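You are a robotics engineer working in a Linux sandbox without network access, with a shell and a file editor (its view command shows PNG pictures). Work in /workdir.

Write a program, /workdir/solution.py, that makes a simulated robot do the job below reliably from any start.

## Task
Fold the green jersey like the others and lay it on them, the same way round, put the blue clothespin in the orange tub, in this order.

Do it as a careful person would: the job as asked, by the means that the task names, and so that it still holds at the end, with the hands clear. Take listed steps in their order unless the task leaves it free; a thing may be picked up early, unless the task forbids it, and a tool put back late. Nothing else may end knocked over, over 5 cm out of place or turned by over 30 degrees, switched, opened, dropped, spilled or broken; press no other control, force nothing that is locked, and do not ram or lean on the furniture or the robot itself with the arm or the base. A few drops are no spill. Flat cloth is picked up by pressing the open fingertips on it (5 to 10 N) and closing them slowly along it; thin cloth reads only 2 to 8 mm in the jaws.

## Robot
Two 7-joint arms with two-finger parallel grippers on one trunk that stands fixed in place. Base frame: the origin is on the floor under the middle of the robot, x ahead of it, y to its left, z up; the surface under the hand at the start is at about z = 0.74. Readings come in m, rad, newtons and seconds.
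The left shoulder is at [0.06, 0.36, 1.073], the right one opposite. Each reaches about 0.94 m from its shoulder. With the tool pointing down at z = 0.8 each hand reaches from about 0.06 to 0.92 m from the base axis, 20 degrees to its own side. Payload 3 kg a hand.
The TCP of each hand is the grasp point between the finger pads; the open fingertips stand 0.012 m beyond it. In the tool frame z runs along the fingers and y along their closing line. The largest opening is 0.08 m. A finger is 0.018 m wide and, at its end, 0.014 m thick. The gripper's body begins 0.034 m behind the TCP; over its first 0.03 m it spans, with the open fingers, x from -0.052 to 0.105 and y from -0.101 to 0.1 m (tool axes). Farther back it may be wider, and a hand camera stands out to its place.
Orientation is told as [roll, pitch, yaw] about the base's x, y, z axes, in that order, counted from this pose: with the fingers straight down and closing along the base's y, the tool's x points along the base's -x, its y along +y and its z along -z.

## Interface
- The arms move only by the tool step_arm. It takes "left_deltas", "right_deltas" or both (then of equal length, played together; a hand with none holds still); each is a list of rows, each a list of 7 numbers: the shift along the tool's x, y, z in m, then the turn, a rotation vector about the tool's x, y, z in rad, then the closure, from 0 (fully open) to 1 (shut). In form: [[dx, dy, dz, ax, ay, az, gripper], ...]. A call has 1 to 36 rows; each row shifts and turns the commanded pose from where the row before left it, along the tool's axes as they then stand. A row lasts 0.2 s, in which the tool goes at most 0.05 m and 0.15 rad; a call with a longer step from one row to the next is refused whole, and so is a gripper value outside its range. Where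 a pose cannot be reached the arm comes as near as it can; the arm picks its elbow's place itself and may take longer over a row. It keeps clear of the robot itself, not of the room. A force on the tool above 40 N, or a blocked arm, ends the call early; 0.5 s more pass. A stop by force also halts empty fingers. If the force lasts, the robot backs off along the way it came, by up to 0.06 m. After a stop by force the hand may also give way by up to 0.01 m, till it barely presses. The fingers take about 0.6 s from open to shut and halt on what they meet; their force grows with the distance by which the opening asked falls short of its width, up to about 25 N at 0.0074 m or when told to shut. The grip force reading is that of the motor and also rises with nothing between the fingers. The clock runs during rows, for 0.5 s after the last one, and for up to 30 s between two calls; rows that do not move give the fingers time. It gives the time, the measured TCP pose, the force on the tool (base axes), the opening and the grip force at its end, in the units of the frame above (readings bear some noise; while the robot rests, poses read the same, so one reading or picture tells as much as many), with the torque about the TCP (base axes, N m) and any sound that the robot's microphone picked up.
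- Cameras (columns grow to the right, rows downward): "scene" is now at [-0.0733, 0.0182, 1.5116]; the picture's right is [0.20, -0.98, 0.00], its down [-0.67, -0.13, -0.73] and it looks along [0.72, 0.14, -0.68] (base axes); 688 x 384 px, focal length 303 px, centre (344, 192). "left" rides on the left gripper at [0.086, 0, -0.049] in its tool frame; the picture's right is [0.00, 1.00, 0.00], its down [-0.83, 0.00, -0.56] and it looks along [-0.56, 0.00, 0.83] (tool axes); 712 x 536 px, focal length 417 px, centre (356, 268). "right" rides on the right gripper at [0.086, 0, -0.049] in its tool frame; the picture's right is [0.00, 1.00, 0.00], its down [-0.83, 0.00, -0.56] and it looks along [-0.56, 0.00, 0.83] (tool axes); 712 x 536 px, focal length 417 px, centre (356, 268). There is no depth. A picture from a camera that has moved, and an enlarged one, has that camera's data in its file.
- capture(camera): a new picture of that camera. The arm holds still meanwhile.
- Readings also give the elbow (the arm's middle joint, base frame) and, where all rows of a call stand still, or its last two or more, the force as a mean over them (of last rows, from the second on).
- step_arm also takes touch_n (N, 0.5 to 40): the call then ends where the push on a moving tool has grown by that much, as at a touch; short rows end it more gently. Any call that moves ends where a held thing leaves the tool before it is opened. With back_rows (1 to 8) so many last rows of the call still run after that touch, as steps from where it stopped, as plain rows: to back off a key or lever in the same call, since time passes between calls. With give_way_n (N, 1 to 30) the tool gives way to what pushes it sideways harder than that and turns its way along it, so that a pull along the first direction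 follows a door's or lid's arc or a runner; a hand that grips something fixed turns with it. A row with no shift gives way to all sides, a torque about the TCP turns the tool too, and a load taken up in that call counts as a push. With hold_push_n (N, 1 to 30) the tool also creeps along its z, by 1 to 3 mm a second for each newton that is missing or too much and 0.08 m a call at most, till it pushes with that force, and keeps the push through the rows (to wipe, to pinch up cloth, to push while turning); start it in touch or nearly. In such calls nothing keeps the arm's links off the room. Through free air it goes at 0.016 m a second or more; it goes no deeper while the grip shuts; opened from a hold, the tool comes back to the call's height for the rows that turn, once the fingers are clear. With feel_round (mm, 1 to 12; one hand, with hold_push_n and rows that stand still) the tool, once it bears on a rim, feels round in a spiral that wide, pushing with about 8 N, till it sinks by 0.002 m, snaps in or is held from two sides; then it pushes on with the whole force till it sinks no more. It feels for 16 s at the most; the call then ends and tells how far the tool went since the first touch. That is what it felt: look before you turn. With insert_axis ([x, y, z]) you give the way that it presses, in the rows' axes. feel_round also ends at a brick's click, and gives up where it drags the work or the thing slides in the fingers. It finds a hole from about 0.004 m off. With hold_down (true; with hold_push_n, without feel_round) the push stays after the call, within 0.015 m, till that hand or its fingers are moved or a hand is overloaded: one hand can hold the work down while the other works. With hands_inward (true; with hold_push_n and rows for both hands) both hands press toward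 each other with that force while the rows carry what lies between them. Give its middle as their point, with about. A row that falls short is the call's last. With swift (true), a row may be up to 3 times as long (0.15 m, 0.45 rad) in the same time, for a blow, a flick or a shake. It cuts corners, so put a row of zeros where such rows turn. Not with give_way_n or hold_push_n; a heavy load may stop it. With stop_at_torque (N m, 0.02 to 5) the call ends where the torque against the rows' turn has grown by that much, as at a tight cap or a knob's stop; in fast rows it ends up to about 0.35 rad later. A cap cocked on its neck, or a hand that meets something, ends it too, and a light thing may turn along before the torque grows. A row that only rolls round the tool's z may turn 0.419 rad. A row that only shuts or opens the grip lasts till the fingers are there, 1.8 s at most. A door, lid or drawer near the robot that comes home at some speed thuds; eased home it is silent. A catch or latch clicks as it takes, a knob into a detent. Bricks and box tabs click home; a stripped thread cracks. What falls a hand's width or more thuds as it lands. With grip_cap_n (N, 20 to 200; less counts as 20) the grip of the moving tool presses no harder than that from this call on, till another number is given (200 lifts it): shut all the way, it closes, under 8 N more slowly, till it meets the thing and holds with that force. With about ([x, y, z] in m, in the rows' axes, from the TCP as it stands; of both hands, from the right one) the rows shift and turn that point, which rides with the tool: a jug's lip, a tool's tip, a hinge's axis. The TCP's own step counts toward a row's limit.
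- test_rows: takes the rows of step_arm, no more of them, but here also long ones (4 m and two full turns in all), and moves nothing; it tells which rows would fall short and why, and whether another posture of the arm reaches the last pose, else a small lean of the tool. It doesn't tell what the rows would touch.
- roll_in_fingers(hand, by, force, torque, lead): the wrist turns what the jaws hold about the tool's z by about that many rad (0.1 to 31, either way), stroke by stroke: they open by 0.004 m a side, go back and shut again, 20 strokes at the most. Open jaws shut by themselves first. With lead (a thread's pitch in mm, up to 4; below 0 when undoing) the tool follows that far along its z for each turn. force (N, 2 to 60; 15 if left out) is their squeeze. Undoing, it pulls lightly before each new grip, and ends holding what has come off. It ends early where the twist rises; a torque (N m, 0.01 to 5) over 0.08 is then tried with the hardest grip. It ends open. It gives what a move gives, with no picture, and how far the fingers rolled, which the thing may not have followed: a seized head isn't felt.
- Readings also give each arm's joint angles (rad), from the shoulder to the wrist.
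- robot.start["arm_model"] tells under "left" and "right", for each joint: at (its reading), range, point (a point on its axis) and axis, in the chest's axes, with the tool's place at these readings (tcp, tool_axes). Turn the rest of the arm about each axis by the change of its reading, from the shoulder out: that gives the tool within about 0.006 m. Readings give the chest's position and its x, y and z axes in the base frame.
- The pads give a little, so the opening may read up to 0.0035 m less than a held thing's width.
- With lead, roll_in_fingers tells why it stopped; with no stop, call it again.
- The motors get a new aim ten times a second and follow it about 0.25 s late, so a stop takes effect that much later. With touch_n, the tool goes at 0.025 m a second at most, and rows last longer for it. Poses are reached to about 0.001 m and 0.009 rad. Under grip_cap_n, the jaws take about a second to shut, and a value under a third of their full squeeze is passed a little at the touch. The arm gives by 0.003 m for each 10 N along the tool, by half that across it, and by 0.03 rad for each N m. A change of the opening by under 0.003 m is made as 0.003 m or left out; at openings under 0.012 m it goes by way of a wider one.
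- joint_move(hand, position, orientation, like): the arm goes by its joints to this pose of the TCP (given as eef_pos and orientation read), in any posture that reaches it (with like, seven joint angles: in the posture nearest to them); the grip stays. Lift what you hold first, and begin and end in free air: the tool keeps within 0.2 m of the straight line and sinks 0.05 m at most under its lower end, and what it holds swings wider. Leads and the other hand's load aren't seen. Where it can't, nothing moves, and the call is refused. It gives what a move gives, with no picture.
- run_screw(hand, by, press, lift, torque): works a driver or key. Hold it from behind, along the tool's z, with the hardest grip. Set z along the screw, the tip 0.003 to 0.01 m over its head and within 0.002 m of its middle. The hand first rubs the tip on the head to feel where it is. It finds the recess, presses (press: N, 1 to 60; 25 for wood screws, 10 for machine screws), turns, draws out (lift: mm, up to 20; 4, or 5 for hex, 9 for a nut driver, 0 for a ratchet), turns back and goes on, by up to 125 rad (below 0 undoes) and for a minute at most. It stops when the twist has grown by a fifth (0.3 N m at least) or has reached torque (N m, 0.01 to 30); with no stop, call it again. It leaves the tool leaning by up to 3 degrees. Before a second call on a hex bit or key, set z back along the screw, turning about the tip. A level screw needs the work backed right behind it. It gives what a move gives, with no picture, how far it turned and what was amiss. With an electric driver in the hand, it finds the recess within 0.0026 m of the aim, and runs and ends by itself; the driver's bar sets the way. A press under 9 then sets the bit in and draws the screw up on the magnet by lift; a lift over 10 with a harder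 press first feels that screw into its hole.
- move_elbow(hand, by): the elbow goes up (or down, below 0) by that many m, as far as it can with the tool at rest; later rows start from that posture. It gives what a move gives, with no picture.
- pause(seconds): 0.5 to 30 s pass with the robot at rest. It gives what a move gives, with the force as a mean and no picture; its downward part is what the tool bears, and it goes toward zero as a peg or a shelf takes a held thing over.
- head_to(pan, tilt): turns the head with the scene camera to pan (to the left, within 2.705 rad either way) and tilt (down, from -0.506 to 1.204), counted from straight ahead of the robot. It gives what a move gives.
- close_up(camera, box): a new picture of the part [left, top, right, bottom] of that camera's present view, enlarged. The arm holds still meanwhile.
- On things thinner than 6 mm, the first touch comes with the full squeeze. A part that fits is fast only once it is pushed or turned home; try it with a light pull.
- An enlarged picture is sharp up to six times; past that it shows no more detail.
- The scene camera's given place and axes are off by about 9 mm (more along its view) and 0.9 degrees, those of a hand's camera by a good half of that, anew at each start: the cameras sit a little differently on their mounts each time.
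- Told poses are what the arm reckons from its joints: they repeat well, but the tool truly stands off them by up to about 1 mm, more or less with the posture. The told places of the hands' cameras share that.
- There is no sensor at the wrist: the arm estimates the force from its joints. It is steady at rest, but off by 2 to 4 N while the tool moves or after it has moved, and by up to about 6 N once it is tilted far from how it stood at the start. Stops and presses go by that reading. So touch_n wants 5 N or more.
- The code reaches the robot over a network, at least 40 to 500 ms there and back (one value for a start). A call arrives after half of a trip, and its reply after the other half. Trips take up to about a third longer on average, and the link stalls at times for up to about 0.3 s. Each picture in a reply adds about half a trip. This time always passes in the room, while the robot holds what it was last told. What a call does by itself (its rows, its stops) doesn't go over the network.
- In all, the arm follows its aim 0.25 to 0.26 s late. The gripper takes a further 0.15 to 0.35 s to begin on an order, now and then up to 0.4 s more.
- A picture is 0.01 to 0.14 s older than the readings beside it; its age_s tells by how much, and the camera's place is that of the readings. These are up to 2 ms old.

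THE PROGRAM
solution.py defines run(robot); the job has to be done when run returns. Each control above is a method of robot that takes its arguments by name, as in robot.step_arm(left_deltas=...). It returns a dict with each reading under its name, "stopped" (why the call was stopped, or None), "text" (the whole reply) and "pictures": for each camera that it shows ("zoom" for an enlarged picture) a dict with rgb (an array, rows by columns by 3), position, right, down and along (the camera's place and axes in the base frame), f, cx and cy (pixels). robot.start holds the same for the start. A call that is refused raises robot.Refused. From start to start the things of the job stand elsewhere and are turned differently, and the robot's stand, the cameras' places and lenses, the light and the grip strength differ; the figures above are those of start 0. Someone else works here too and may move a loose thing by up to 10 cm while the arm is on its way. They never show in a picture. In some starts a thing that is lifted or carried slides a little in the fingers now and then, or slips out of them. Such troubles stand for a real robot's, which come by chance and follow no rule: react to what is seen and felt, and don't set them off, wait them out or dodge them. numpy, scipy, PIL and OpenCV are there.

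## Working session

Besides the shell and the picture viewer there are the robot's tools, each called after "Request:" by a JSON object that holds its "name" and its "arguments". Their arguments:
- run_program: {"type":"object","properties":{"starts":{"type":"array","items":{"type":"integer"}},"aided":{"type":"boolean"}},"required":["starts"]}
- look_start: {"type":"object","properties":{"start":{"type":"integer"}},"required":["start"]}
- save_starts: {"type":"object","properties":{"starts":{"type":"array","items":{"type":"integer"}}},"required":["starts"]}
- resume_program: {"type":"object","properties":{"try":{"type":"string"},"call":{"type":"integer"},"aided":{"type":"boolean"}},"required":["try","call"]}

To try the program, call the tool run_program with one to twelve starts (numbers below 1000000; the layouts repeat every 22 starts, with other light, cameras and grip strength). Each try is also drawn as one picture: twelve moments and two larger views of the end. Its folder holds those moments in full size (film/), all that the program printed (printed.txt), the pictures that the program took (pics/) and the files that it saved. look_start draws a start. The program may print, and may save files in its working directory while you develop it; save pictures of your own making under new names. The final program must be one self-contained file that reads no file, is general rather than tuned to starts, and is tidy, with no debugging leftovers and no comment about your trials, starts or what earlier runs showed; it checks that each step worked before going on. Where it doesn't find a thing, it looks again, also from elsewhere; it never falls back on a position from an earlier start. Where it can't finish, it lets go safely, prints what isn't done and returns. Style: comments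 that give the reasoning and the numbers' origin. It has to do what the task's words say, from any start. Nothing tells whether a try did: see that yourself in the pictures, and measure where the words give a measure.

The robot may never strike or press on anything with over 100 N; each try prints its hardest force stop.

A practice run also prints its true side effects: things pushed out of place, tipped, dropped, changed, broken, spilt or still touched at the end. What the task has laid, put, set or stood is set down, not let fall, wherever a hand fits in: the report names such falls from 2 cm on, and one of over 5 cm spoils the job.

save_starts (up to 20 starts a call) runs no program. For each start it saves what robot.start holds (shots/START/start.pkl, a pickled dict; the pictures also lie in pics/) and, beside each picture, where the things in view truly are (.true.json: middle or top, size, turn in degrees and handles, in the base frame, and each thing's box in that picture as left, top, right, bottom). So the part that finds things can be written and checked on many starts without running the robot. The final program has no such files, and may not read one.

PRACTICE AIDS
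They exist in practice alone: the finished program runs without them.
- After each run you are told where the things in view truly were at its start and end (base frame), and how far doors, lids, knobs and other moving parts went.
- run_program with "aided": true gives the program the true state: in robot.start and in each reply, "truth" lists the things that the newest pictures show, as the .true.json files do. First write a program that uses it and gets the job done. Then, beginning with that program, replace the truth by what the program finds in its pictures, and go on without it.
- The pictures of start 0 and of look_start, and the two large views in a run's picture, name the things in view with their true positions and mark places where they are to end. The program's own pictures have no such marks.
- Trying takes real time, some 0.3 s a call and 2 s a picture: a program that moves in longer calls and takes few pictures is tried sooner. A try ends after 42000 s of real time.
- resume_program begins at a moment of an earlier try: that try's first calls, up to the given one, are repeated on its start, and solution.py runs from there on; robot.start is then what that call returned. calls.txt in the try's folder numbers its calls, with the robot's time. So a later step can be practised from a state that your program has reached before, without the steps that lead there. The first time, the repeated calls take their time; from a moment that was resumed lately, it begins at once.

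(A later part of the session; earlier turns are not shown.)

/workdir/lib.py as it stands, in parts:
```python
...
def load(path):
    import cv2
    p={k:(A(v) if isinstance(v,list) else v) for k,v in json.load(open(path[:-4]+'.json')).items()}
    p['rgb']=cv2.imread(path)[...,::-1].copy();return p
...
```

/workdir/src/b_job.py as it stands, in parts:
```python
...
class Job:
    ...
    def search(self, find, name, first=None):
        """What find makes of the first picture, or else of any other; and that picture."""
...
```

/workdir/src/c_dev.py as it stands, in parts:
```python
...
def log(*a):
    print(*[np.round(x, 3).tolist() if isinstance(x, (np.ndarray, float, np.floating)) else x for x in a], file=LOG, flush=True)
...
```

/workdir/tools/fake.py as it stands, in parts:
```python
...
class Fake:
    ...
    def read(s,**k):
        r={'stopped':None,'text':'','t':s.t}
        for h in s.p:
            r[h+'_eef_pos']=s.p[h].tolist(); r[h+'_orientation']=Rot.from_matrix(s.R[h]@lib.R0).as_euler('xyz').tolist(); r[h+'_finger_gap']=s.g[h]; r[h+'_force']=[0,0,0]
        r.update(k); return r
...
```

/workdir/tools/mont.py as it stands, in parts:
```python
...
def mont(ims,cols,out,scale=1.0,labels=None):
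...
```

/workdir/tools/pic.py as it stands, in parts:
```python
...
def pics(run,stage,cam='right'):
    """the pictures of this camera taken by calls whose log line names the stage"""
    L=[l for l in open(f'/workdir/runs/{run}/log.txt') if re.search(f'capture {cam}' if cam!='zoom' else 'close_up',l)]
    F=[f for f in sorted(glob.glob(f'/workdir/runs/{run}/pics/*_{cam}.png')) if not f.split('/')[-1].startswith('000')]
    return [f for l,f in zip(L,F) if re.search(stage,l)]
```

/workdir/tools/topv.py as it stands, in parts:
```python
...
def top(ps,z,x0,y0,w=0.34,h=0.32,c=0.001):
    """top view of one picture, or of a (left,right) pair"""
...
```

```bash
cd /workdir; cat tools/mont.py tools/pic.py tools/topv.py; ls runs/019_start315 runs/019_start315/pics | head -120 | tr '\n' ' '; sed -n 1,400p runs/019_start312/log.txt | tail -22 | cut -c1-700
```

```text
import sys,cv2,numpy as np
def mont(ims,cols,out,scale=1.0,labels=None):
    L=[]
    for i,im in enumerate(ims):
        if isinstance(im,str):
            lab=im[-28:]; im=cv2.imread(im)
        else: lab=''
        if labels: lab=labels[i]
        if im.ndim==2: im=cv2.cvtColor(im,cv2.COLOR_GRAY2BGR)
        im=cv2.resize(im,None,fx=scale,fy=scale,interpolation=cv2.INTER_AREA)
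        cv2.putText(im,str(lab),(3,14),0,0.45,(0,0,0),3);cv2.putText(im,str(lab),(3,14),0,0.45,(0,255,255),1)
        L.append(im)
    h=max(i.shape[0] for i in L);w=max(i.shape[1] for i in L)
    rows=(len(L)+cols-1)//cols
    M=np.zeros((rows*h,cols*w,3),np.uint8)
    for i,im in enumerate(L):
        M[i//cols*h:i//cols*h+im.shape[0],i%cols*w:i%cols*w+im.shape[1]]=im
    cv2.imwrite(out,M)
if __name__=='__main__':
    mont(sys.argv[4:],int(sys.argv[2]),sys.argv[1],float(sys.argv[3]))
import re,glob,cv2
def pics(run,stage,cam='right'):
    """the pictures of this camera taken by calls whose log line names the stage"""
    L=[l for l in open(f'/workdir/runs/{run}/log.txt') if re.search(f'capture {cam}' if cam!='zoom' else 'close_up',l)]
    F=[f for f in sorted(glob.glob(f'/workdir/runs/{run}/pics/*_{cam}.png')) if not f.split('/')[-1].startswith('000')]
    return [f for l,f in zip(L,F) if re.search(stage,l)]
import sys; sys.path.insert(0,'/workdir/tools'); sys.path.insert(0,'/workdir')
from mont import mont
from pic import pics
import lib, cv2, numpy as np, re, glob
exec(open('/workdir/src/a_base.py').read())
def top(ps,z,x0,y0,w=0.34,h=0.32,c=0.001):
    """top view of one picture, or of a (left,right) pair"""
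    out=[]
    for p in ps:
        corner=np.r_[x0+h/2,y0+w/2,z]-p['position']
        M=intrinsics(p)@np.c_[[0,-c,0],[-c,0,0],corner]
        out.append(cv2.warpPerspective(np.ascontiguousarray(p['rgb']),M,(int(w/c),int(h/c)),flags=cv2.INTER_LINEAR|cv2.WARP_INVERSE_MAP)[...,::-1].copy())
    if len(ps)==2:
        k=int((y0+w/2-(ps[0]['position'][1]+ps[1]['position'][1])/2)/c); out[0][:,k:]=out[1][:,k:]
    px=lambda P: np.int32(np.round(np.c_[(y0+w/2-np.atleast_2d(P)[:,1])/c,(x0+h/2-np.atleast_2d(P)[:,0])/c]))
    return out[0],px
def pair(d,stage,i=-1):
    return [lib.load(pics(d,stage,cam=c)[i]) for c in HANDS]
def hands(d,stage):
    R=[]
    for l in open(f'/workdir/runs/{d}/log.txt'):
        if re.search(stage,l): R.append({m[0]:np.array(eval(m[1])) for m in re.findall(r'\| ([lr]) n\d+ (\[[^]]*\])',l)})
    return R
runs/019_start315: calls.txt film film.png log.txt pics printed.txt solution.py top01_take_tip.png top02_take_tip.png top03_spread.png top04_flat_jersey.png top05_fold_near_side.png top06_strip.png top07_folded.png top08_folded.png top09__ret.png  runs/019_start315/pics: 000_left.json 000_left.png 000_right.json 000_right.png 000_scene.json 000_scene.png 003_zoom.json 003_zoom.png 005_zoom.json 005_zoom.png 008_right.json 008_right.png 010_right.json 010_right.png 014_left.json 014_left.png 016_left.json 016_left.png 026_left.json 026_left.png 029_left.json 029_left.png 031_left.json 031_left.png 040_left.json 040_left.png 047_left.json 047_left.png 049_left.json 049_left.png 055_right.json 055_right.png 056_scene.json 056_scene.png 057_zoom.json 057_zoom.png 059_right.json 059_right.png 060_scene.json 060_scene.png 061_zoom.json 061_zoom.png 065_right.json 065_right.png 066_scene.json 066_scene.png 067_zoom.json 067_zoom.png 069_right.json 069_right.png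 070_scene.json 070_scene.png 071_zoom.json 071_zoom.png 078_left.json 078_left.png 086_left.json 086_left.png 087_right.json 087_right.png 095_left.json 095_left.png 096_right.json 096_right.png 104_left.json 104_left.png 105_right.json 105_right.png 114_right.json 114_right.png 121_right.json 121_right.png 124_right.json 124_right.png 131_right.json 131_right.png 138_right.json 138_right.png 145_zoom.json 145_zoom.png 151_zoom.json 151_zoom.png 154_right.json 154_right.png 157_zoom.json 157_zoom.png 164_right.json 164_right.png 166_left.json 166_left.png 174_left.json 174_left.png 176_left.json 176_left.png 178_left.json 178_left.png 187_left.json 187_left.png #90 locate_pile/look capture right real 1 t None
   squared F(0.764,-0.368 5.4 0.196x0.220)
   find_pile F(0.764,-0.368 5.4 0.196x0.220)
#91 fetch_pile/drag_pile   real 5 t 211.5 | r n13 [0.7651, -0.3686, 0.8301] F[-0.1, -0.7, -1.6] gap 0.0799 q[0.4, 0.9, -0.6, 1.5, 0.5, 0.9, -0.3]
#92 fetch_pile/drag_pile   real 6 t 214.1 | r n10 [0.7639, -0.3672, 0.793] F[0.3, -0.1, -0.1] gap 0.0799 q[0.4, 0.9, -0.5, 1.5, 0.6, 0.9, -0.3] !! stopped in row 10 (right hand): the force on the tool changed by as much as was asked; the commanded pose now lies on the row's line, as far along as the tool got ["stopped in row 10 (right hand): the force on the tool changed by as much as was asked; the commanded pose now lies on the row's line, as far along as the tool got"]
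#93 fetch_pile/drag_pile   real 13 t 217.5 | r n14 [0.617, -0.2906, 0.7887] F[4.1, -2.1, 6.7] gap 0.0799 q[0.6, 0.6, -0.5, 2.1, 0.5, 0.5, -0.6]
#94 drag_pile/release   real 4 t 218.7 | r n3 [0.6158, -0.29, 0.8457] F[1.2, -1.0, 0.5] gap 0.0799 q[0.7, 0.5, -0.6, 2.2, 0.4, 0.6, -0.5]
#95 locate_pile/look   real 4 t 221.2 | r n9 [0.6143, -0.3828, 1.0505] F[0.7, -0.8, -0.1] gap 0.0799 q[0.5, 0.0, -0.6, 2.1, 0.0, 1.0, -1.6]
#96 locate_pile/look capture right real 1 t None
   squared F(0.629,-0.296 24.5 0.196x0.222)
   find_pile F(0.629,-0.296 24.5 0.196x0.222)
#97 lay_on_pile/take_bundle   real 9 t 226.8 | l n22 [0.7225, -0.0447, 0.9808] F[-0.5, -0.6, -1.7] gap 0.0629 q[0.4, 0.9, 0.2, 1.0, -0.2, 1.3, -2.5] | r n22 [0.5673, -0.2946, 0.9283] F[0.0, 0.5, 0.6] gap 0.065 q[0.7, 0.1, -0.6, 2.3, 0.1, 0.7, 0.0]
#98 lay_on_pile/take_bundle   real 4 t 228.8 | r n7 [0.5646, -0.0444, 0.8198] F[-1.0, 0.9, -0.5] gap 0.065 q[1.3, 0.6, -0.6, 2.3, 0.0, -0.1, 0.8]
#99 take_bundle/pinch   real 125 t 234.5 | l n11 [0.7242, -0.0467, 0.7598] F[-0.3, -0.9, 9.0] gap 0.0084 q[0.5, 1.2, 0.2, 1.0, -0.2, 1.0, -2.5] | r n11 [0.5672, -0.0435, 0.7616] F[-0.3, 1.9, 12.5] gap 0.0084 q[1.2, 0.8, -0.5, 2.2, 0.1, -0.2, 0.8]
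#100 lay_on_pile/through   real 112 t 238.3 | l n27 [0.7132, 0.0391, 0.9954] F[-0.7, -0.1, -1.6] gap 0.0079 q[-0.0, 0.8, 0.7, 1.3, -0.5, 1.2, -2.3] | r n27 [0.5665, 0.0461, 0.9952] F[-0.3, 0.4, 0.6] gap 0.0084 q[1.6, 0.4, -0.9, 2.1, -0.1, 0.4, 0.8] !! None ['right hand out of reach, approached as far as the arm can: row 12 (row 12: the arm would meet the other arm; short by 0.025 m and 0.105 rad)']
SETBACK the left hand fell short of its aim
#101 _run_code/let_go   real 61 t 240.5 | l n5 [0.7156, 0.0413, 0.9813] F[0.5, 0.1, -2.6] gap 0.0079 q[-0.3, 1.2, 1.4, 1.3, -1.2, 1.5, -2.1] | r n5 [0.5685, 0.0462, 0.98] F[1.0, -0.9, -0.6] gap 0.0084 q[1.5, 0.4, -0.8, 2.0, 0.0, 0.5, 0.7] !! stopped in row 4 (left hand): the arm was blocked (arm near the other arm); the commanded pose is now the measured one ['left hand out of reach, approached as far as the arm can: row 3 (row 3: the arm would meet the other arm; short by 0.014 m and 0.0 rad)', 'right hand out of reach, approached as far as the arm can: row 3 (row 3: the arm would meet the other arm; short by 0.013 m and 0.052 rad)', 'stops so far: 1', 'stopped in row 4 (left hand): the arm
SETBACK a move was stopped: stopped in row 4 (left hand): the arm was blocked (arm near the other arm); the commanded pose is now the measured one
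#102 let_go/release   real 37 t 242.1 | l n3 [0.7132, 0.0386, 1.0444] F[0.3, 0.4, -0.9] gap 0.0451 q[-0.3, 1.1, 1.4, 1.2, -1.1, 1.6, -2.1] !! None ['stops so far: 1']
#103 let_go/release   real 27 t 243.7 | r n3 [0.5664, 0.0468, 1.0423] F[0.8, 1.1, 0.3] gap 0.0454 q[1.6, 0.3, -0.9, 2.0, -0.1, 0.6, 0.7] !! None ['stops so far: 1']
#104 _run_code/rest   real 13 t 248.7 | l n22 [0.5472, 0.3977, 1.1732] F[0.7, -0.4, -0.4] gap 0.078 q[-1.8, 0.7, 2.1, 2.0, -0.6, 1.5, 0.4] | r n22 [0.5504, -0.4001, 1.1694] F[0.2, 0.1, 0.1] gap 0.0799 q[1.2, -0.6, -1.1, 2.0, -0.5, 1.4, 0.3] !! None ['stops so far: 1']
end {'green soccer jersey': ([0.579, 0.036, 0.762], None), 'blue clothespin': ([0.84, 0.385, 0.748], -108.0), 'orange tub': ([0.602, 0.41, 0.76], -74.0), 'yellow clothespin': ([0.624, 0.417, 0.752], -77.0), 'folded red soccer jersey': ([0.627, -0.294, 0.771], -66.0), 'folded blue soccer jersey': ([0.641, -0.296, 0.75], -68.0)}
```

View /workdir/runs/019_start315/film.png

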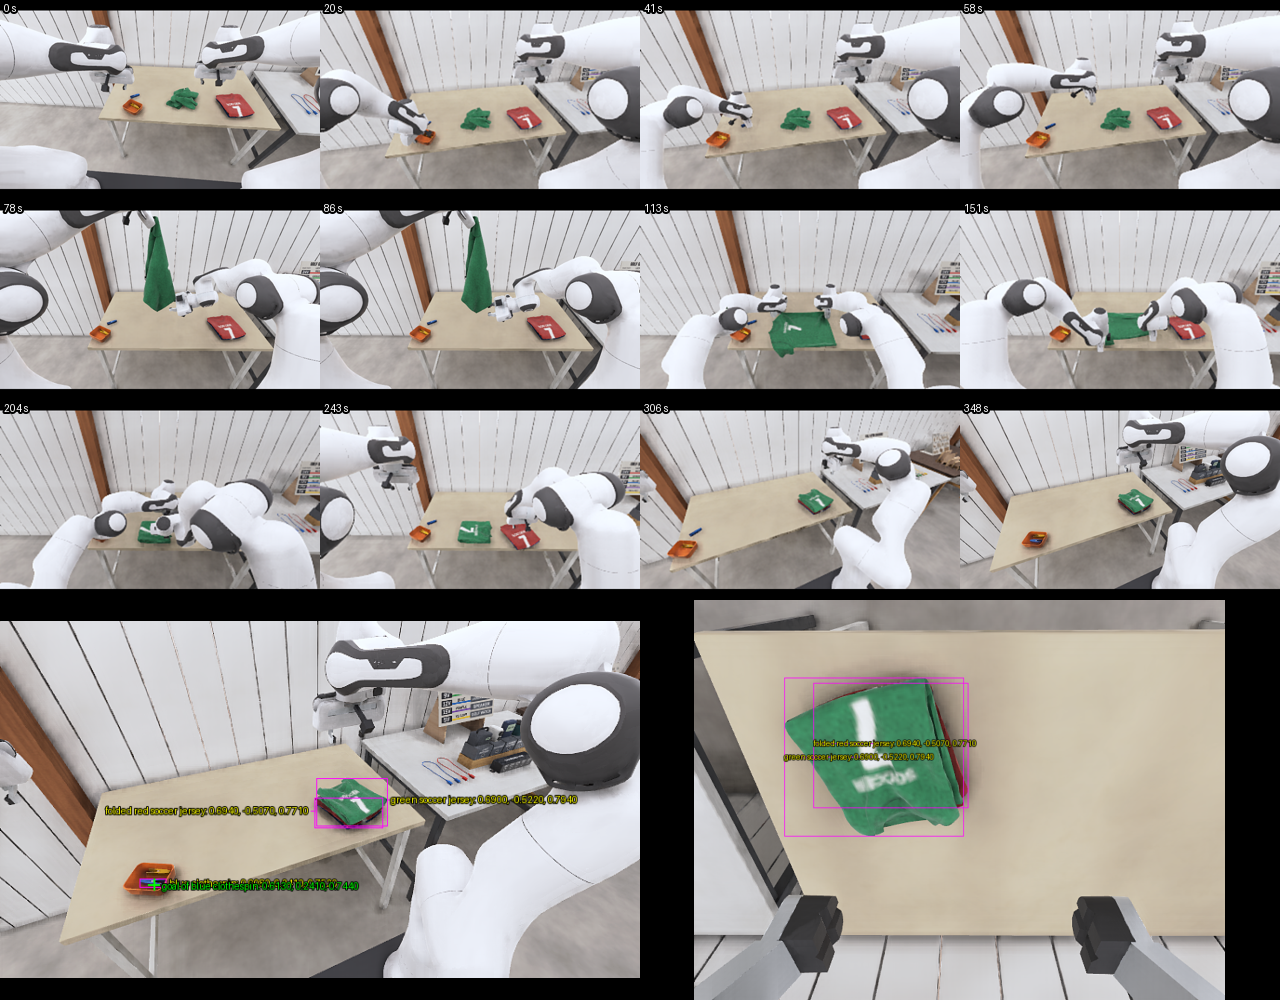

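```bash
cd /workdir; cat > /tmp/v1.py <<'E'
exec(open('/workdir/tools/topv.py').read())
ims=[];lab=[]
for s in (310,314,315,319,321):
    d=f'019_start{s}'
    L=open(f'/workdir/runs/{d}/log.txt').read()
    m=re.search(r'PILE laid F\(([-\d.]+),([-\d.]+)',L); x,y=float(m[1]),float(m[2])
    m=re.search(r'PILE back F\(([-\d.]+),([-\d.]+)',L); xb,yb=float(m[1]),float(m[2])
    m=re.search(r'BUNDLE F\(([-\d.]+),([-\d.]+)',L); xq,yq=float(m[1]),float(m[2])
    f=pics(d,'folded/look')
    ims.append(top([lib.load(f[0])],0.75,xq,yq,0.32,0.32)[0]); lab.append(f'{s} bundle')
    z=pics(d,'snap',cam='zoom')
    for k in z: ims.append(cv2.resize(cv2.imread(k),(490,320))[:,85:405]); lab.append(f'{s}')
    ims.append(top([lib.load(f[1])],0.793,x,y,0.32,0.32)[0]); lab.append(f'{s} laid')
    ims.append(top([lib.load(pics(d,'_ret/look')[0])],0.793,xb,yb,0.32,0.32)[0]); lab.append(f'{s} back')
mont(ims,6,'/workdir/view/a.png',0.85,lab)
E
python3 /tmp/v1.py
```

```text
(no output)
```

View /workdir/view/a.png

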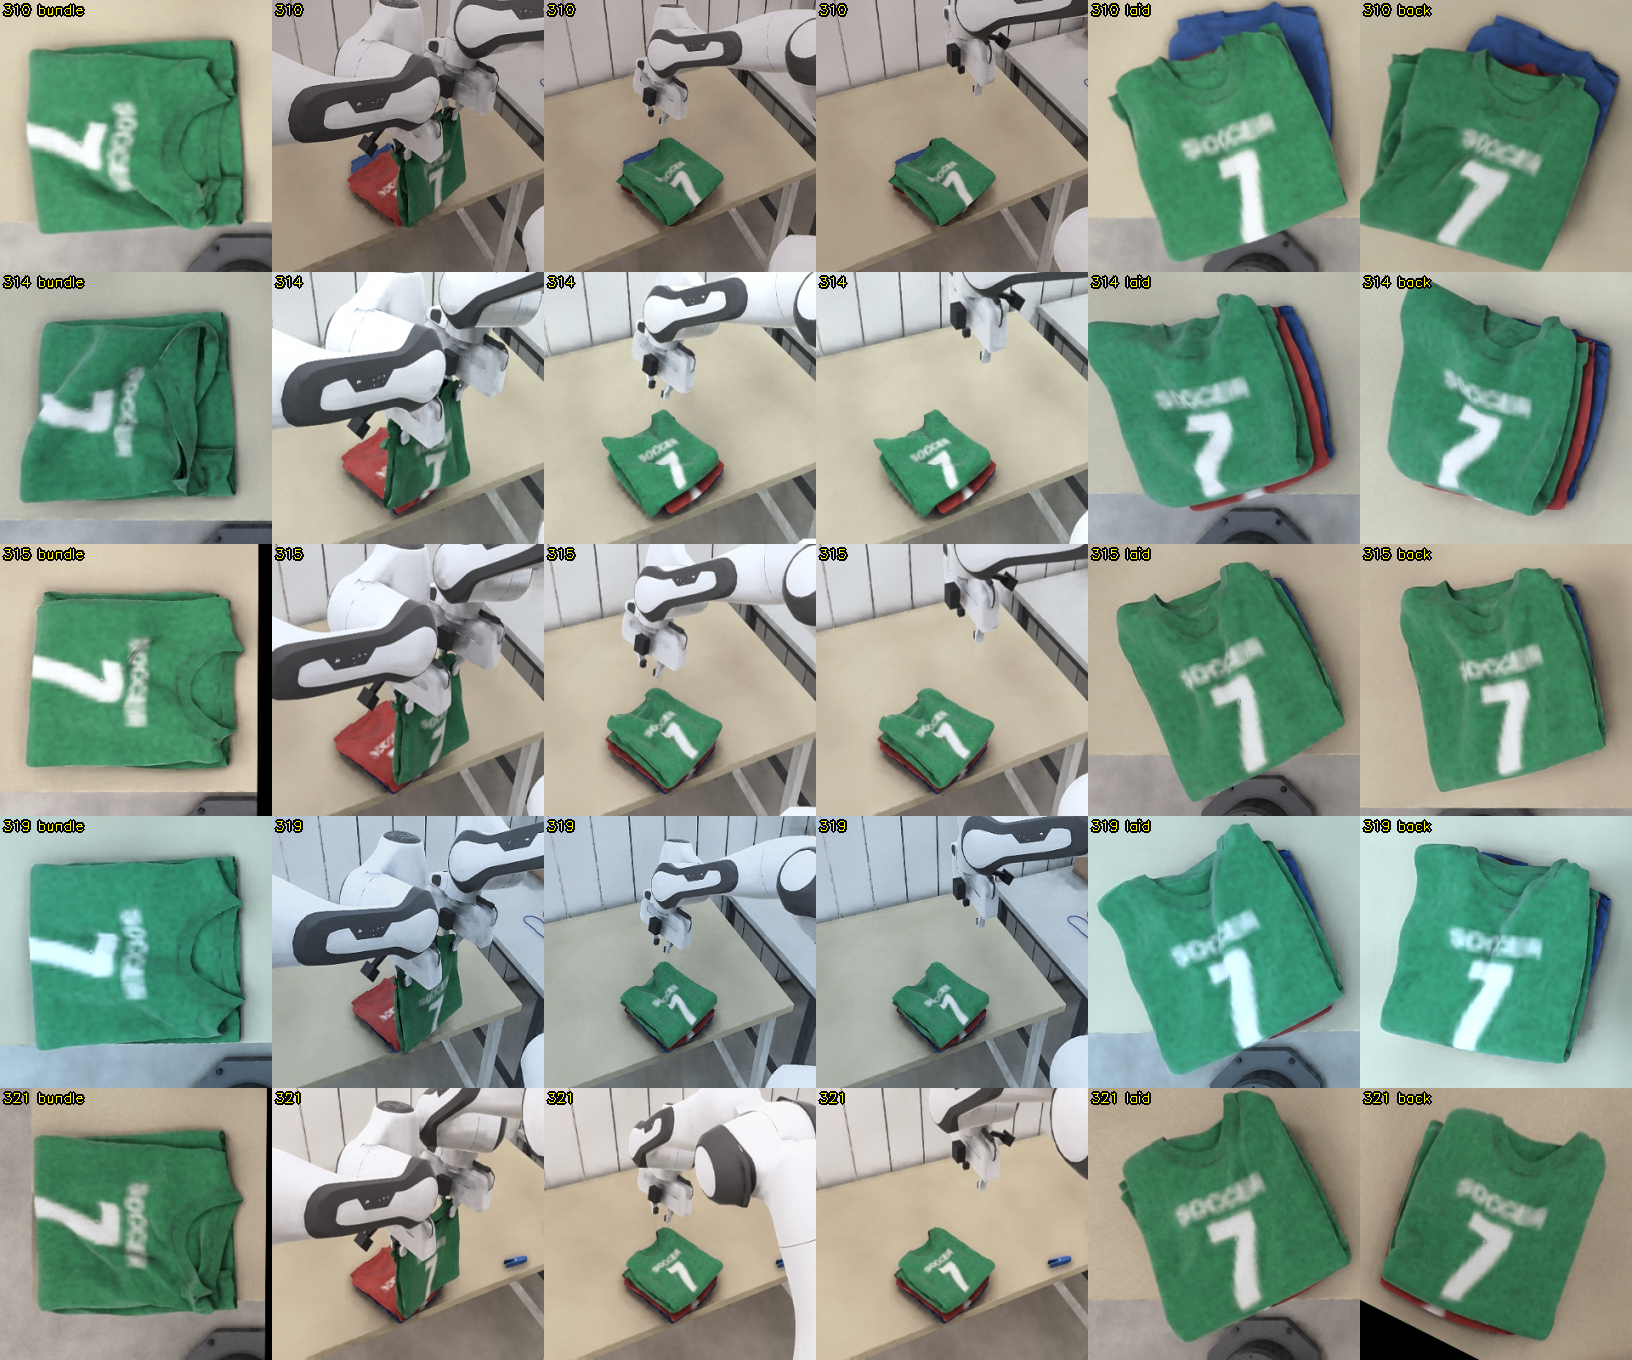

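```bash
cd /workdir; for s in 310 318 314 321 319; do echo == $s; grep -h "drag_pile\|find_pile\|PILE" runs/019_start$s/log.txt | sed 's/q\[[^]]*\]//g' | cut -c1-190; done
```

```text
== 310
   find_pile F(0.800,-0.430 -20.8 0.211x0.242)
   find_pile F(0.771,-0.420 -21.7 0.202x0.229)
   find_pile F(0.771,-0.419 -21.3 0.202x0.229)
#91 fetch_pile/drag_pile   real 5 t 233.3 | r n14 [0.771, -0.4196, 0.8318] F[0.3, 1.3, 0.2] gap 0.08 
#92 fetch_pile/drag_pile   real 5 t 236.0 | r n10 [0.7713, -0.42, 0.793] F[-1.5, 1.6, 1.2] gap 0.08  !! stopped in row 9 (right hand): the force on the tool changed by as much as was asked; 
#93 fetch_pile/drag_pile   real 14 t 240.1 | r n16 [0.6088, -0.2951, 0.789] F[3.0, -2.3, 9.0] gap 0.0792 
#94 drag_pile/release   real 4 t 241.6 | r n3 [0.6075, -0.2947, 0.8454] F[-0.6, -0.5, -2.4] gap 0.08 
   find_pile F(0.619,-0.293 21.9 0.202x0.228)
PILE laid F(0.619,-0.293 21.9 0.202x0.228) [('red ', [0.624, -0.292, 0.771], 22.0), ('blue', [0.688, -0.302, 0.75], 8.0)]
#113 return_pile/drag_pile   real 7 t 300.0 | r n9 [0.6205, -0.2888, 0.8353] F[-1.7, 0.7, -0.3] gap 0.08 
#114 return_pile/drag_pile   real 38 t 302.6 | r n10 [0.6208, -0.2886, 0.8043] F[-1.6, 1.1, 2.9] gap 0.08  !! stopped in row 9 (right hand): the force on the tool changed by as much as was a
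#115 return_pile/drag_pile   real 84 t 306.5 | r n15 [0.7698, -0.4194, 0.7998] F[-3.3, 3.0, 6.2] gap 0.0794 
#116 drag_pile/release   real 28 t 308.0 | r n3 [0.7695, -0.4205, 0.8556] F[-0.8, 0.8, -2.0] gap 0.08 
PILE back F(0.771,-0.419 -21.3 0.202x0.228) [('red ', [0.761, -0.385, 0.771], -10.0), ('blue', [0.804, -0.43, 0.75], -24.0)]
== 318
   find_pile F(0.795,-0.635 29.7 0.203x0.229)
   find_pile F(0.793,-0.639 28.9 0.198x0.224)
   find_pile F(0.793,-0.639 28.8 0.198x0.224)
#89 fetch_pile/drag_pile   real 3 t 232.6 | r n6 [0.7795, -0.6346, 0.8306] F[-2.9, -0.5, -2.0] gap 0.08 
#90 fetch_pile/drag_pile   real 5 t 235.4 | r n10 [0.78, -0.6343, 0.7937] F[-4.7, 0.2, -0.6] gap 0.08  !! stopped in row 10 (right hand): the force on the tool changed by as much as was aske
#91 fetch_pile/drag_pile   real 19 t 241.3 | r n25 [0.6021, -0.2847, 0.7889] F[-2.4, -2.7, 7.9] gap 0.0798 
#92 drag_pile/release   real 4 t 242.8 | r n3 [0.601, -0.2835, 0.8451] F[-2.4, 1.0, 0.9] gap 0.08 
   find_pile F(0.626,-0.307 22.1 0.198x0.223)
#95 fetch_pile/drag_pile   real 5 t 250.5 | r n13 [0.626, -0.3066, 0.8301] F[-4.3, 1.1, -1.2] gap 0.08 
#96 fetch_pile/drag_pile   real 6 t 253.6 | r n10 [0.6266, -0.3062, 0.7909] F[-2.2, -0.2, 1.7] gap 0.08  !! stopped in row 10 (right hand): the force on the tool passed its limit at 40 N (th
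#97 fetch_pile/drag_pile   real 8 t 255.8 | r n7 [0.6148, -0.2917, 0.7888] F[-0.1, -2.6, 8.8] gap 0.0796  !! None ['stops so far: 1, the hardest at 40 N']
#98 drag_pile/release   real 5 t 257.3 | r n3 [0.6136, -0.2901, 0.8443] F[-2.6, 0.0, -1.4] gap 0.08  !! None ['stops so far: 1, the hardest at 40 N']
   find_pile F(0.615,-0.294 25.1 0.198x0.223)
== 314
   find_pile F(0.728,-0.529 -10.1 0.205x0.234)
   find_pile F(0.720,-0.512 -10.6 0.200x0.225)
   find_pile F(0.720,-0.511 -10.3 0.200x0.225)
#91 fetch_pile/drag_pile   real 6 t 261.6 | r n15 [0.72, -0.5104, 0.832] F[0.3, -0.2, 1.2] gap 0.0801 
#92 fetch_pile/drag_pile   real 5 t 264.6 | r n10 [0.7205, -0.5105, 0.7921] F[0.2, -0.6, 1.0] gap 0.0801  !! stopped in row 10 (right hand): the force on the tool changed by as much as was a
#93 fetch_pile/drag_pile   real 17 t 269.3 | r n18 [0.604, -0.2917, 0.7886] F[2.9, -3.8, 5.8] gap 0.0799 
#94 drag_pile/release   real 5 t 271.0 | r n3 [0.6024, -0.2909, 0.8461] F[1.4, -1.2, 1.1] gap 0.0801 
   find_pile F(0.622,-0.298 20.6 0.200x0.223)
PILE laid F(0.622,-0.298 20.6 0.200x0.223) [('red ', [0.63, -0.304, 0.771], 21.0), ('blue', [0.648, -0.307, 0.75], 18.0)]
#113 return_pile/drag_pile   real 4 t 335.1 | r n11 [0.6215, -0.2945, 0.8356] F[1.1, -0.5, -0.3] gap 0.0801 
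#114 return_pile/drag_pile   real 23 t 337.8 | r n10 [0.6221, -0.2942, 0.8045] F[0.4, -1.1, 3.2] gap 0.0801  !! stopped in row 9 (right hand): the force on the tool changed by as much as was
#115 return_pile/drag_pile   real 70 t 342.3 | r n17 [0.7203, -0.5103, 0.8029] F[-0.1, 2.2, 6.6] gap 0.0797 
#116 drag_pile/release   real 26 t 344.1 | r n3 [0.7189, -0.5129, 0.8591] F[0.4, -2.7, 0.4] gap 0.0801 
PILE back F(0.720,-0.511 -10.3 0.200x0.223) [('red ', [0.723, -0.52, 0.771], -8.0), ('blue', [0.733, -0.541, 0.75], -11.0)]
== 321
   find_pile F(0.832,-0.753 -29.7 0.202x0.231)
   find_pile F(0.835,-0.750 -29.1 0.201x0.224)
   find_pile F(0.835,-0.750 -29.3 0.201x0.224)
#135 fetch_pile/drag_pile   real 3 t 311.6 | r n6 [0.7828, -0.7237, 0.8312] F[0.7, -0.7, -1.2] gap 0.0801 
#136 fetch_pile/drag_pile   real 5 t 314.5 | r n10 [0.781, -0.723, 0.7924] F[-0.9, -0.6, 2.3] gap 0.0801  !! stopped in row 10 (right hand): the force on the tool changed by as much as was a
#137 fetch_pile/drag_pile   real 21 t 321.4 | r n31 [0.5616, -0.3191, 0.7898] F[4.4, -5.7, 9.2] gap 0.0799 
#138 drag_pile/release   real 4 t 322.8 | r n3 [0.5605, -0.3191, 0.8461] F[1.1, -0.3, -0.2] gap 0.0801 
   find_pile F(0.618,-0.290 23.9 0.200x0.224)
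PILE laid F(0.618,-0.290 23.9 0.200x0.224) [('red ', [0.617, -0.287, 0.771], 24.0), ('blue', [0.63, -0.288, 0.75], 21.0)]
#157 return_pile/drag_pile   real 3 t 380.2 | r n10 [0.5641, -0.3158, 0.8313] F[1.0, -1.9, -0.3] gap 0.0796 
#158 return_pile/drag_pile   real 22 t 382.5 | r n10 [0.5651, -0.3153, 0.8035] F[1.3, 0.2, 4.1] gap 0.0796  !! stopped in row 8 (right hand): the force on the tool changed by as much as was 
#159 return_pile/drag_pile   real 109 t 389.5 | r n31 [0.782, -0.7228, 0.803] F[0.7, 1.5, 3.1] gap 0.0796 
#160 drag_pile/release   real 19 t 390.9 | r n3 [0.7812, -0.7228, 0.8606] F[1.9, -0.6, 0.3] gap 0.0796 
PILE back F(0.835,-0.750 -29.3 0.200x0.224) [('red ', [0.84, -0.727, 0.771], -21.0), ('blue', [0.847, -0.735, 0.75], -23.0)]
== 319
   find_pile F(0.815,-0.360 -16.5 0.198x0.220)
   find_pile F(0.837,-0.364 -15.9 0.203x0.229)
   find_pile F(0.837,-0.365 -16.4 0.203x0.229)
#89 fetch_pile/drag_pile   real 6 t 197.7 | r n13 [0.8297, -0.3671, 0.8309] F[-0.2, 0.8, 1.1] gap 0.08 
#90 fetch_pile/drag_pile   real 5 t 200.4 | r n10 [0.8291, -0.3665, 0.7924] F[-1.3, -0.1, 1.3] gap 0.08  !! stopped in row 10 (right hand): the force on the tool changed by as much as was as
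#91 fetch_pile/drag_pile   real 15 t 204.7 | r n18 [0.6023, -0.2941, 0.7888] F[5.0, -0.7, 9.5] gap 0.0797 
#92 drag_pile/release   real 4 t 206.0 | r n3 [0.5999, -0.294, 0.8451] F[-1.2, -1.2, 0.2] gap 0.08 
   find_pile F(0.617,-0.284 21.4 0.203x0.228)
PILE laid F(0.617,-0.284 21.4 0.203x0.228) [('red ', [0.62, -0.28, 0.771], 21.0), ('blue', [0.634, -0.279, 0.75], 18.0)]
#111 return_pile/drag_pile   real 4 t 258.6 | r n9 [0.6111, -0.2882, 0.8302] F[-0.2, -0.5, 0.8] gap 0.0798 
#112 return_pile/drag_pile   real 32 t 260.8 | r n10 [0.612, -0.2884, 0.8059] F[-1.6, 0.8, 3.3] gap 0.0798  !! stopped in row 7 (right hand): the force on the tool changed by as much as was 
#113 return_pile/drag_pile   real 118 t 264.9 | r n17 [0.8292, -0.3648, 0.8043] F[-4.3, -0.4, 8.6] gap 0.0797 
#114 drag_pile/release   real 33 t 266.2 | r n3 [0.8292, -0.366, 0.8594] F[-1.4, 0.2, -1.1] gap 0.0798 
PILE back F(0.837,-0.365 -16.4 0.203x0.228) [('red ', [0.836, -0.358, 0.771], -15.0), ('blue', [0.845, -0.371, 0.75], -18.0)]
```

```bash
cd /workdir; for s in 322 328; do echo == $s; tail -32 runs/019_start$s/log.txt | sed 's/q\[[^]]*\]//g' | cut -c1-260; done; sed -n 20,50p runs/019_start321/log.txt | sed 's/q\[[^]]*\]//g' | cut -c1-220
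```

```text
== 322
#38 take_tip/look   real 6 t 70.5 | l n11 [0.7479, -0.0282, 0.9781] F[0.8, 0.8, 1.4] gap 0.0797 
#39 take_tip/look capture left real 2 t None
   J {'own_corners': [[0.743, -0.226, 0.746], [0.752, -0.174, 0.742], [0.807, -0.214, 0.741], [0.736, -0.049, 0.747]], 'neck': [0.811, -0.136, 0.742], 'top_z': 0.82, 'lies_open': 0.2}
#40 take_tip/look   real 2 t 72.0 | l n1 [0.7153, -0.0009, 0.9806] F[0.6, 0.3, 1.2] gap 0.0797 
#41 take_tip/look capture left real 2 t None
   J {'own_corners': [[0.743, -0.226, 0.746], [0.752, -0.174, 0.742], [0.807, -0.214, 0.741], [0.736, -0.049, 0.747]], 'neck': [0.811, -0.136, 0.742], 'top_z': 0.82, 'lies_open': 0.2}
#42 take_tip/pinch   real 58 t 77.1 | l n11 [0.741, -0.066, 0.7556] F[1.8, 0.2, 4.4] gap 0.0031 
#43 spread/take_diagonal head_to  real 41 t 78.6
#44 spread/take_diagonal   real 115 t 83.3 | l n19 [0.6642, 0.0367, 1.482] F[0.7, -0.1, 0.0] gap 0.0028  | r n19 [0.6591, -0.2589, 1.0405] F[0.4, 2.1, -1.4] gap 0.066 
#45 _lowest/lowest_corner capture right real 9 t None
#46 _lowest/lowest_corner capture scene real 9 t None
#47 lowest_corner/scene close_up scene real 9 t None
   lowest [0.663, -0.001, 0.943] breadth 0.037 true [0.654, 0.002, 0.941]
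#48 spread/take_diagonal   real 30 t 86.4 | r n4 [0.6626, -0.0906, 0.9874] F[1.0, 1.2, -1.1] gap 0.066 
#49 _lowest/lowest_corner capture right real 7 t None
#50 _lowest/lowest_corner capture scene real 10 t None
#51 lowest_corner/scene close_up scene real 8 t None
   lowest [0.656, -0.007, 0.943] breadth 0.038 true [0.658, -0.003, 0.941]
#52 spread/take_diagonal   real 54 t 90.6 | r n4 [0.6565, 0.0015, 0.9609] F[1.2, 2.5, -0.3] gap 0.0025 
#53 fold_and_lay/spread   real 78 t 94.1 | l n10 [0.7235, 0.2083, 1.1409] F[0.4, 0.8, 0.7] gap 0.0028  | r n10 [0.7191, -0.2243, 1.1389] F[1.2, 0.5, -1.2] gap 0.0025 
#54 fold_and_lay/spread   real 90 t 98.7 | l n18 [0.4796, 0.2438, 0.8015] F[0.9, 0.2, -0.5] gap 0.0028  | r n18 [0.4809, -0.2532, 0.8003] F[0.1, 1.3, -1.0] gap 0.0025 
#55 fold_and_lay/spread   real 77 t 102.0 | l n11 [0.6899, 0.2357, 1.05] F[0.0, 0.6, 0.1] gap 0.08 
#56 fold_and_lay/spread capture left real 8 t None
   J {'own_corners': [[0.489, -0.261, 0.466], [0.486, -0.269, 0.78], [0.543, -0.289, 0.454], [0.41, -0.379, 0.268]], 'neck': [0.479, -0.35, 0.354], 'top_z': 0.81, 'lies_open': 0.1}
   match (F(0.031,-0.227 20.0), np.float64(0.0))
SETBACK the shoulder was not found
#57 _run_code/let_go   real 34 t 104.2 | r n4 [0.611, -0.2532, 0.8113] F[-0.4, 0.7, -0.7] gap 0.0025 
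#58 _run_code/let_go   real 58 t 107.5 | r n2 [0.6116, -0.2534, 0.7586] F[-0.6, 1.1, 1.1] gap 0.0025  !! stopped in row 2 (right hand): the force on the tool changed by as much as was asked; the commanded pose now lies on the row's line, as far along as the to
#59 let_go/release   real 26 t 109.3 | l n3 [0.6897, 0.236, 1.1096] F[0.2, 0.2, 0.0] gap 0.045 
#60 let_go/release   real 46 t 111.5 | r n3 [0.6116, -0.2533, 0.819] F[1.1, 1.6, 0.5] gap 0.045 
#61 _run_code/rest   real 33 t 115.4 | l n14 [0.5505, 0.4002, 1.1704] F[1.7, 0.1, 0.6] gap 0.08  | r n14 [0.5503, -0.3991, 1.1702] F[0.3, 2.4, -0.2] gap 0.0797 
end {'green soccer jersey': ([0.55, -0.247, 0.032], None), 'blue clothespin': ([0.813, 0.379, 0.748], -117.0), 'orange tub': ([0.662, 0.385, 0.76], -125.0), 'yellow clothespin': ([0.682, 0.371, 0.752], -129.0), 'folded red soccer jersey': ([0.786, -0.6, 0.771]
== 328
   J {'own_corners': [[0.721, -0.271, 0.745], [0.725, -0.224, 0.741], [0.79, -0.255, 0.741], [0.707, 0.05, 0.747]], 'neck': [0.786, -0.125, 0.742], 'top_z': 0.808, 'lies_open': 0.32}
#44 take_tip/pinch   real 192 t 87.7 | l n11 [0.7018, 0.0363, 0.7527] F[0.0, 1.3, 1.2] gap 0.0031 
#45 spread/take_diagonal head_to  real 35 t 89.0
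#46 spread/take_diagonal   real 148 t 94.1 | l n19 [0.6604, 0.041, 1.4815] F[2.3, 1.4, 0.7] gap 0.0031  | r n19 [0.6594, -0.2614, 1.0406] F[-1.6, -2.6, 2.7] gap 0.066 
#47 _lowest/lowest_corner capture right real 4 t None
#48 _lowest/lowest_corner capture scene real 3 t None
#49 lowest_corner/scene close_up scene real 3 t None
   lowest [0.631, 0.013, 0.959] breadth 0.049 true [0.645, 0.012, 0.956]
#50 spread/take_diagonal   real 54 t 97.4 | l n12 [0.6604, 0.041, 1.4816] F[2.7, 0.4, 0.6] gap 0.0031 
#51 _lowest/lowest_corner capture right real 3 t None
#52 _lowest/lowest_corner capture scene real 3 t None
#53 lowest_corner/scene close_up scene real 3 t None
   lowest [0.627, 0.024, 0.946] breadth 0.046 true [0.637, 0.018, 0.945]
#54 spread/take_diagonal   real 35 t 100.1 | r n5 [0.6268, -0.0654, 0.9901] F[-1.4, -2.3, 1.7] gap 0.066 
#55 _lowest/lowest_corner capture right real 2 t None
#56 _lowest/lowest_corner capture scene real 4 t None
#57 lowest_corner/scene close_up scene real 3 t None
   lowest [0.628, 0.025, 0.947] breadth 0.047 true [0.637, 0.018, 0.945]
#58 spread/take_diagonal   real 69 t 104.3 | r n4 [0.6283, 0.0333, 0.9651] F[-2.0, -2.2, 1.3] gap 0.0024 
#59 fold_and_lay/spread   real 66 t 107.2 | l n10 [0.7215, 0.1756, 1.1401] F[0.6, -0.6, -0.5] gap 0.0031  | r n10 [0.7187, -0.2597, 1.1394] F[0.2, 1.4, -0.7] gap 0.0024 
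#60 fold_and_lay/spread   real 102 t 111.3 | l n18 [0.4768, 0.203, 0.8015] F[1.2, 0.7, -0.6] gap 0.0031  | r n18 [0.4772, -0.2892, 0.8003] F[1.1, 0.3, -0.3] gap 0.0024 
#61 fold_and_lay/spread   real 66 t 114.7 | l n11 [0.6895, 0.1977, 1.0498] F[0.7, 0.9, -0.2] gap 0.0799 
#62 fold_and_lay/spread capture left real 3 t None
   J {'own_corners': [[0.446, -0.401, 0.484], [0.477, -0.303, 0.778], [0.486, -0.313, 0.449], [0.437, -0.274, 0.24]], 'neck': [0.505, -0.425, 0.363], 'top_z': 0.811, 'lies_open': 0.13}
   match (F(0.009,-0.281 20.0), np.float64(0.0))
SETBACK the shoulder was not found
#63 _run_code/let_go   real 24 t 116.2 | r n4 [0.6045, -0.2894, 0.8103] F[-0.8, -0.3, -0.4] gap 0.0024 
#64 _run_code/let_go   real 49 t 119.2 | r n2 [0.6039, -0.2896, 0.7603] F[-0.7, 0.6, 0.9] gap 0.0024  !! stopped in row 2 (right hand): the force on the tool changed by as much as was asked; the commanded pose now lies on the row's line, as far along as the to
#65 let_go/release   real 20 t 120.8 | l n3 [0.6892, 0.1979, 1.1094] F[1.6, 0.2, -0.9] gap 0.0451 
#66 let_go/release   real 31 t 122.5 | r n3 [0.6031, -0.29, 0.8207] F[1.0, 0.8, 0.6] gap 0.0444 
#67 _run_code/rest   real 18 t 125.9 | l n14 [0.5501, 0.3998, 1.1692] F[1.3, -0.1, -0.8] gap 0.0799  | r n14 [0.5494, -0.3987, 1.1694] F[-0.8, 0.8, 0.4] gap 0.0799 
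end {'green soccer jersey': ([0.552, -0.275, 0.027], None), 'blue clothespin': ([0.814, 0.299, 0.748], -46.0), 'orange tub': ([0.652, 0.301, 0.76], -70.0), 'yellow clothespin': ([0.679, 0.311, 0.752], -75.0), 'folded red soccer jersey': ([0.796, -0.696, 0.771]
   parking ('right', array([ 0.59903314, -0.92331794]))
#11 inspect/look   real 6 t 23.0 | r n12 [0.6642, -0.235, 0.939] F[0.8, -0.1, -0.3] gap 0.0801 
#12 inspect/look capture right real 2 t None
   find_thing F(0.662,-0.168 98.1 0.098x0.119)
   parking ('right', array([ 0.59441505, -0.92331794]))
#13 inspect/look   real 2 t 24.5 | r n1 [0.6702, -0.2284, 0.9404] F[0.7, 0.4, 0.8] gap 0.0801 
#14 inspect/look capture right real 2 t None
   find_thing F(0.662,-0.169 98.1 0.098x0.119)
#15 carry/take   real 3 t 26.3 | r n3 [0.6156, -0.1758, 0.8181] F[0.6, -0.8, 1.0] gap 0.0557 
#16 carry/take   real 4 t 28.7 | r n4 [0.6165, -0.1749, 0.7778] F[0.4, -0.3, 1.3] gap 0.0361 
#17 carry/take   real 6 t 31.6 | r n1 [0.6166, -0.1749, 0.7792] F[1.4, -0.6, 2.6] gap 0.0033 
#18 clear_table/carry   real 19 t 38.6 | r n31 [0.5484, -0.9317, 0.779] F[-0.3, -0.7, 5.3] gap 0.0033 
#19 carry/release   real 7 t 41.9 | r n3 [0.55, -0.9302, 0.8364] F[0.9, 0.2, 0.3] gap 0.0361 
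#20 inspect/look   real 8 t 47.1 | r n22 [0.586, -0.8643, 0.9399] F[1.4, -0.9, -0.3] gap 0.0801 
#21 inspect/look capture right real 2 t None
   find_thing F(0.594,-0.926 99.0 0.099x0.119)
   parking ('right', array([ 0.54779622, -0.66331794]))
#22 inspect/look   real 10 t 53.2 | r n21 [0.7152, -0.0778, 0.8977] F[0.7, -0.1, 0.1] gap 0.0801 
#23 inspect/look capture right real 2 t None
   find_thing F(0.726,-0.028 90.0 0.016x0.068)
   parking ('right', array([ 0.54545504, -0.66831794]))
#24 inspect/look   real 3 t 55.3 | r n1 [0.7258, -0.0751, 0.9] F[-0.7, -0.2, -0.1] gap 0.0801 
#25 inspect/look capture right real 2 t None
   find_thing F(0.725,-0.028 86.4 0.016x0.069)
#26 carry/take   real 4 t 57.5 | r n3 [0.7244, -0.0277, 0.7962] F[0.9, -0.4, 0.2] gap 0.055 
#27 carry/take   real 4 t 60.0 | r n4 [0.7244, -0.0285, 0.7559] F[1.7, -0.2, 1.2] gap 0.0451 
#28 carry/take   real 6 t 62.4 | r n1 [0.7244, -0.0284, 0.7559] F[1.6, -0.2, 1.2] gap 0.0158 
#29 clear_table/carry   real 5 t 64.7 | r n30 [0.6897, -0.1555, 0.8519] F[1.4, 0.1, 0.8] gap 0.0  !! stopped in row 8 (right hand): the held thing left the tool; the commanded pose is now the measured one ['stopped in ro
SETBACK a move was stopped: stopped in row 8 (right hand): the held thing left the tool; the commanded pose is now the measured one
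#30 let_go/release   real 3 t 66.5 | l n3 [0.5505, 0.4, 1.2297] F[0.5, -2.7, 0.2] gap 0.0451 
#31 let_go/release   real 4 t 68.3 | r n3 [0.6893, -0.1553, 0.9113] F[0.4, 0.7, -0.1] gap 0.0447 
```

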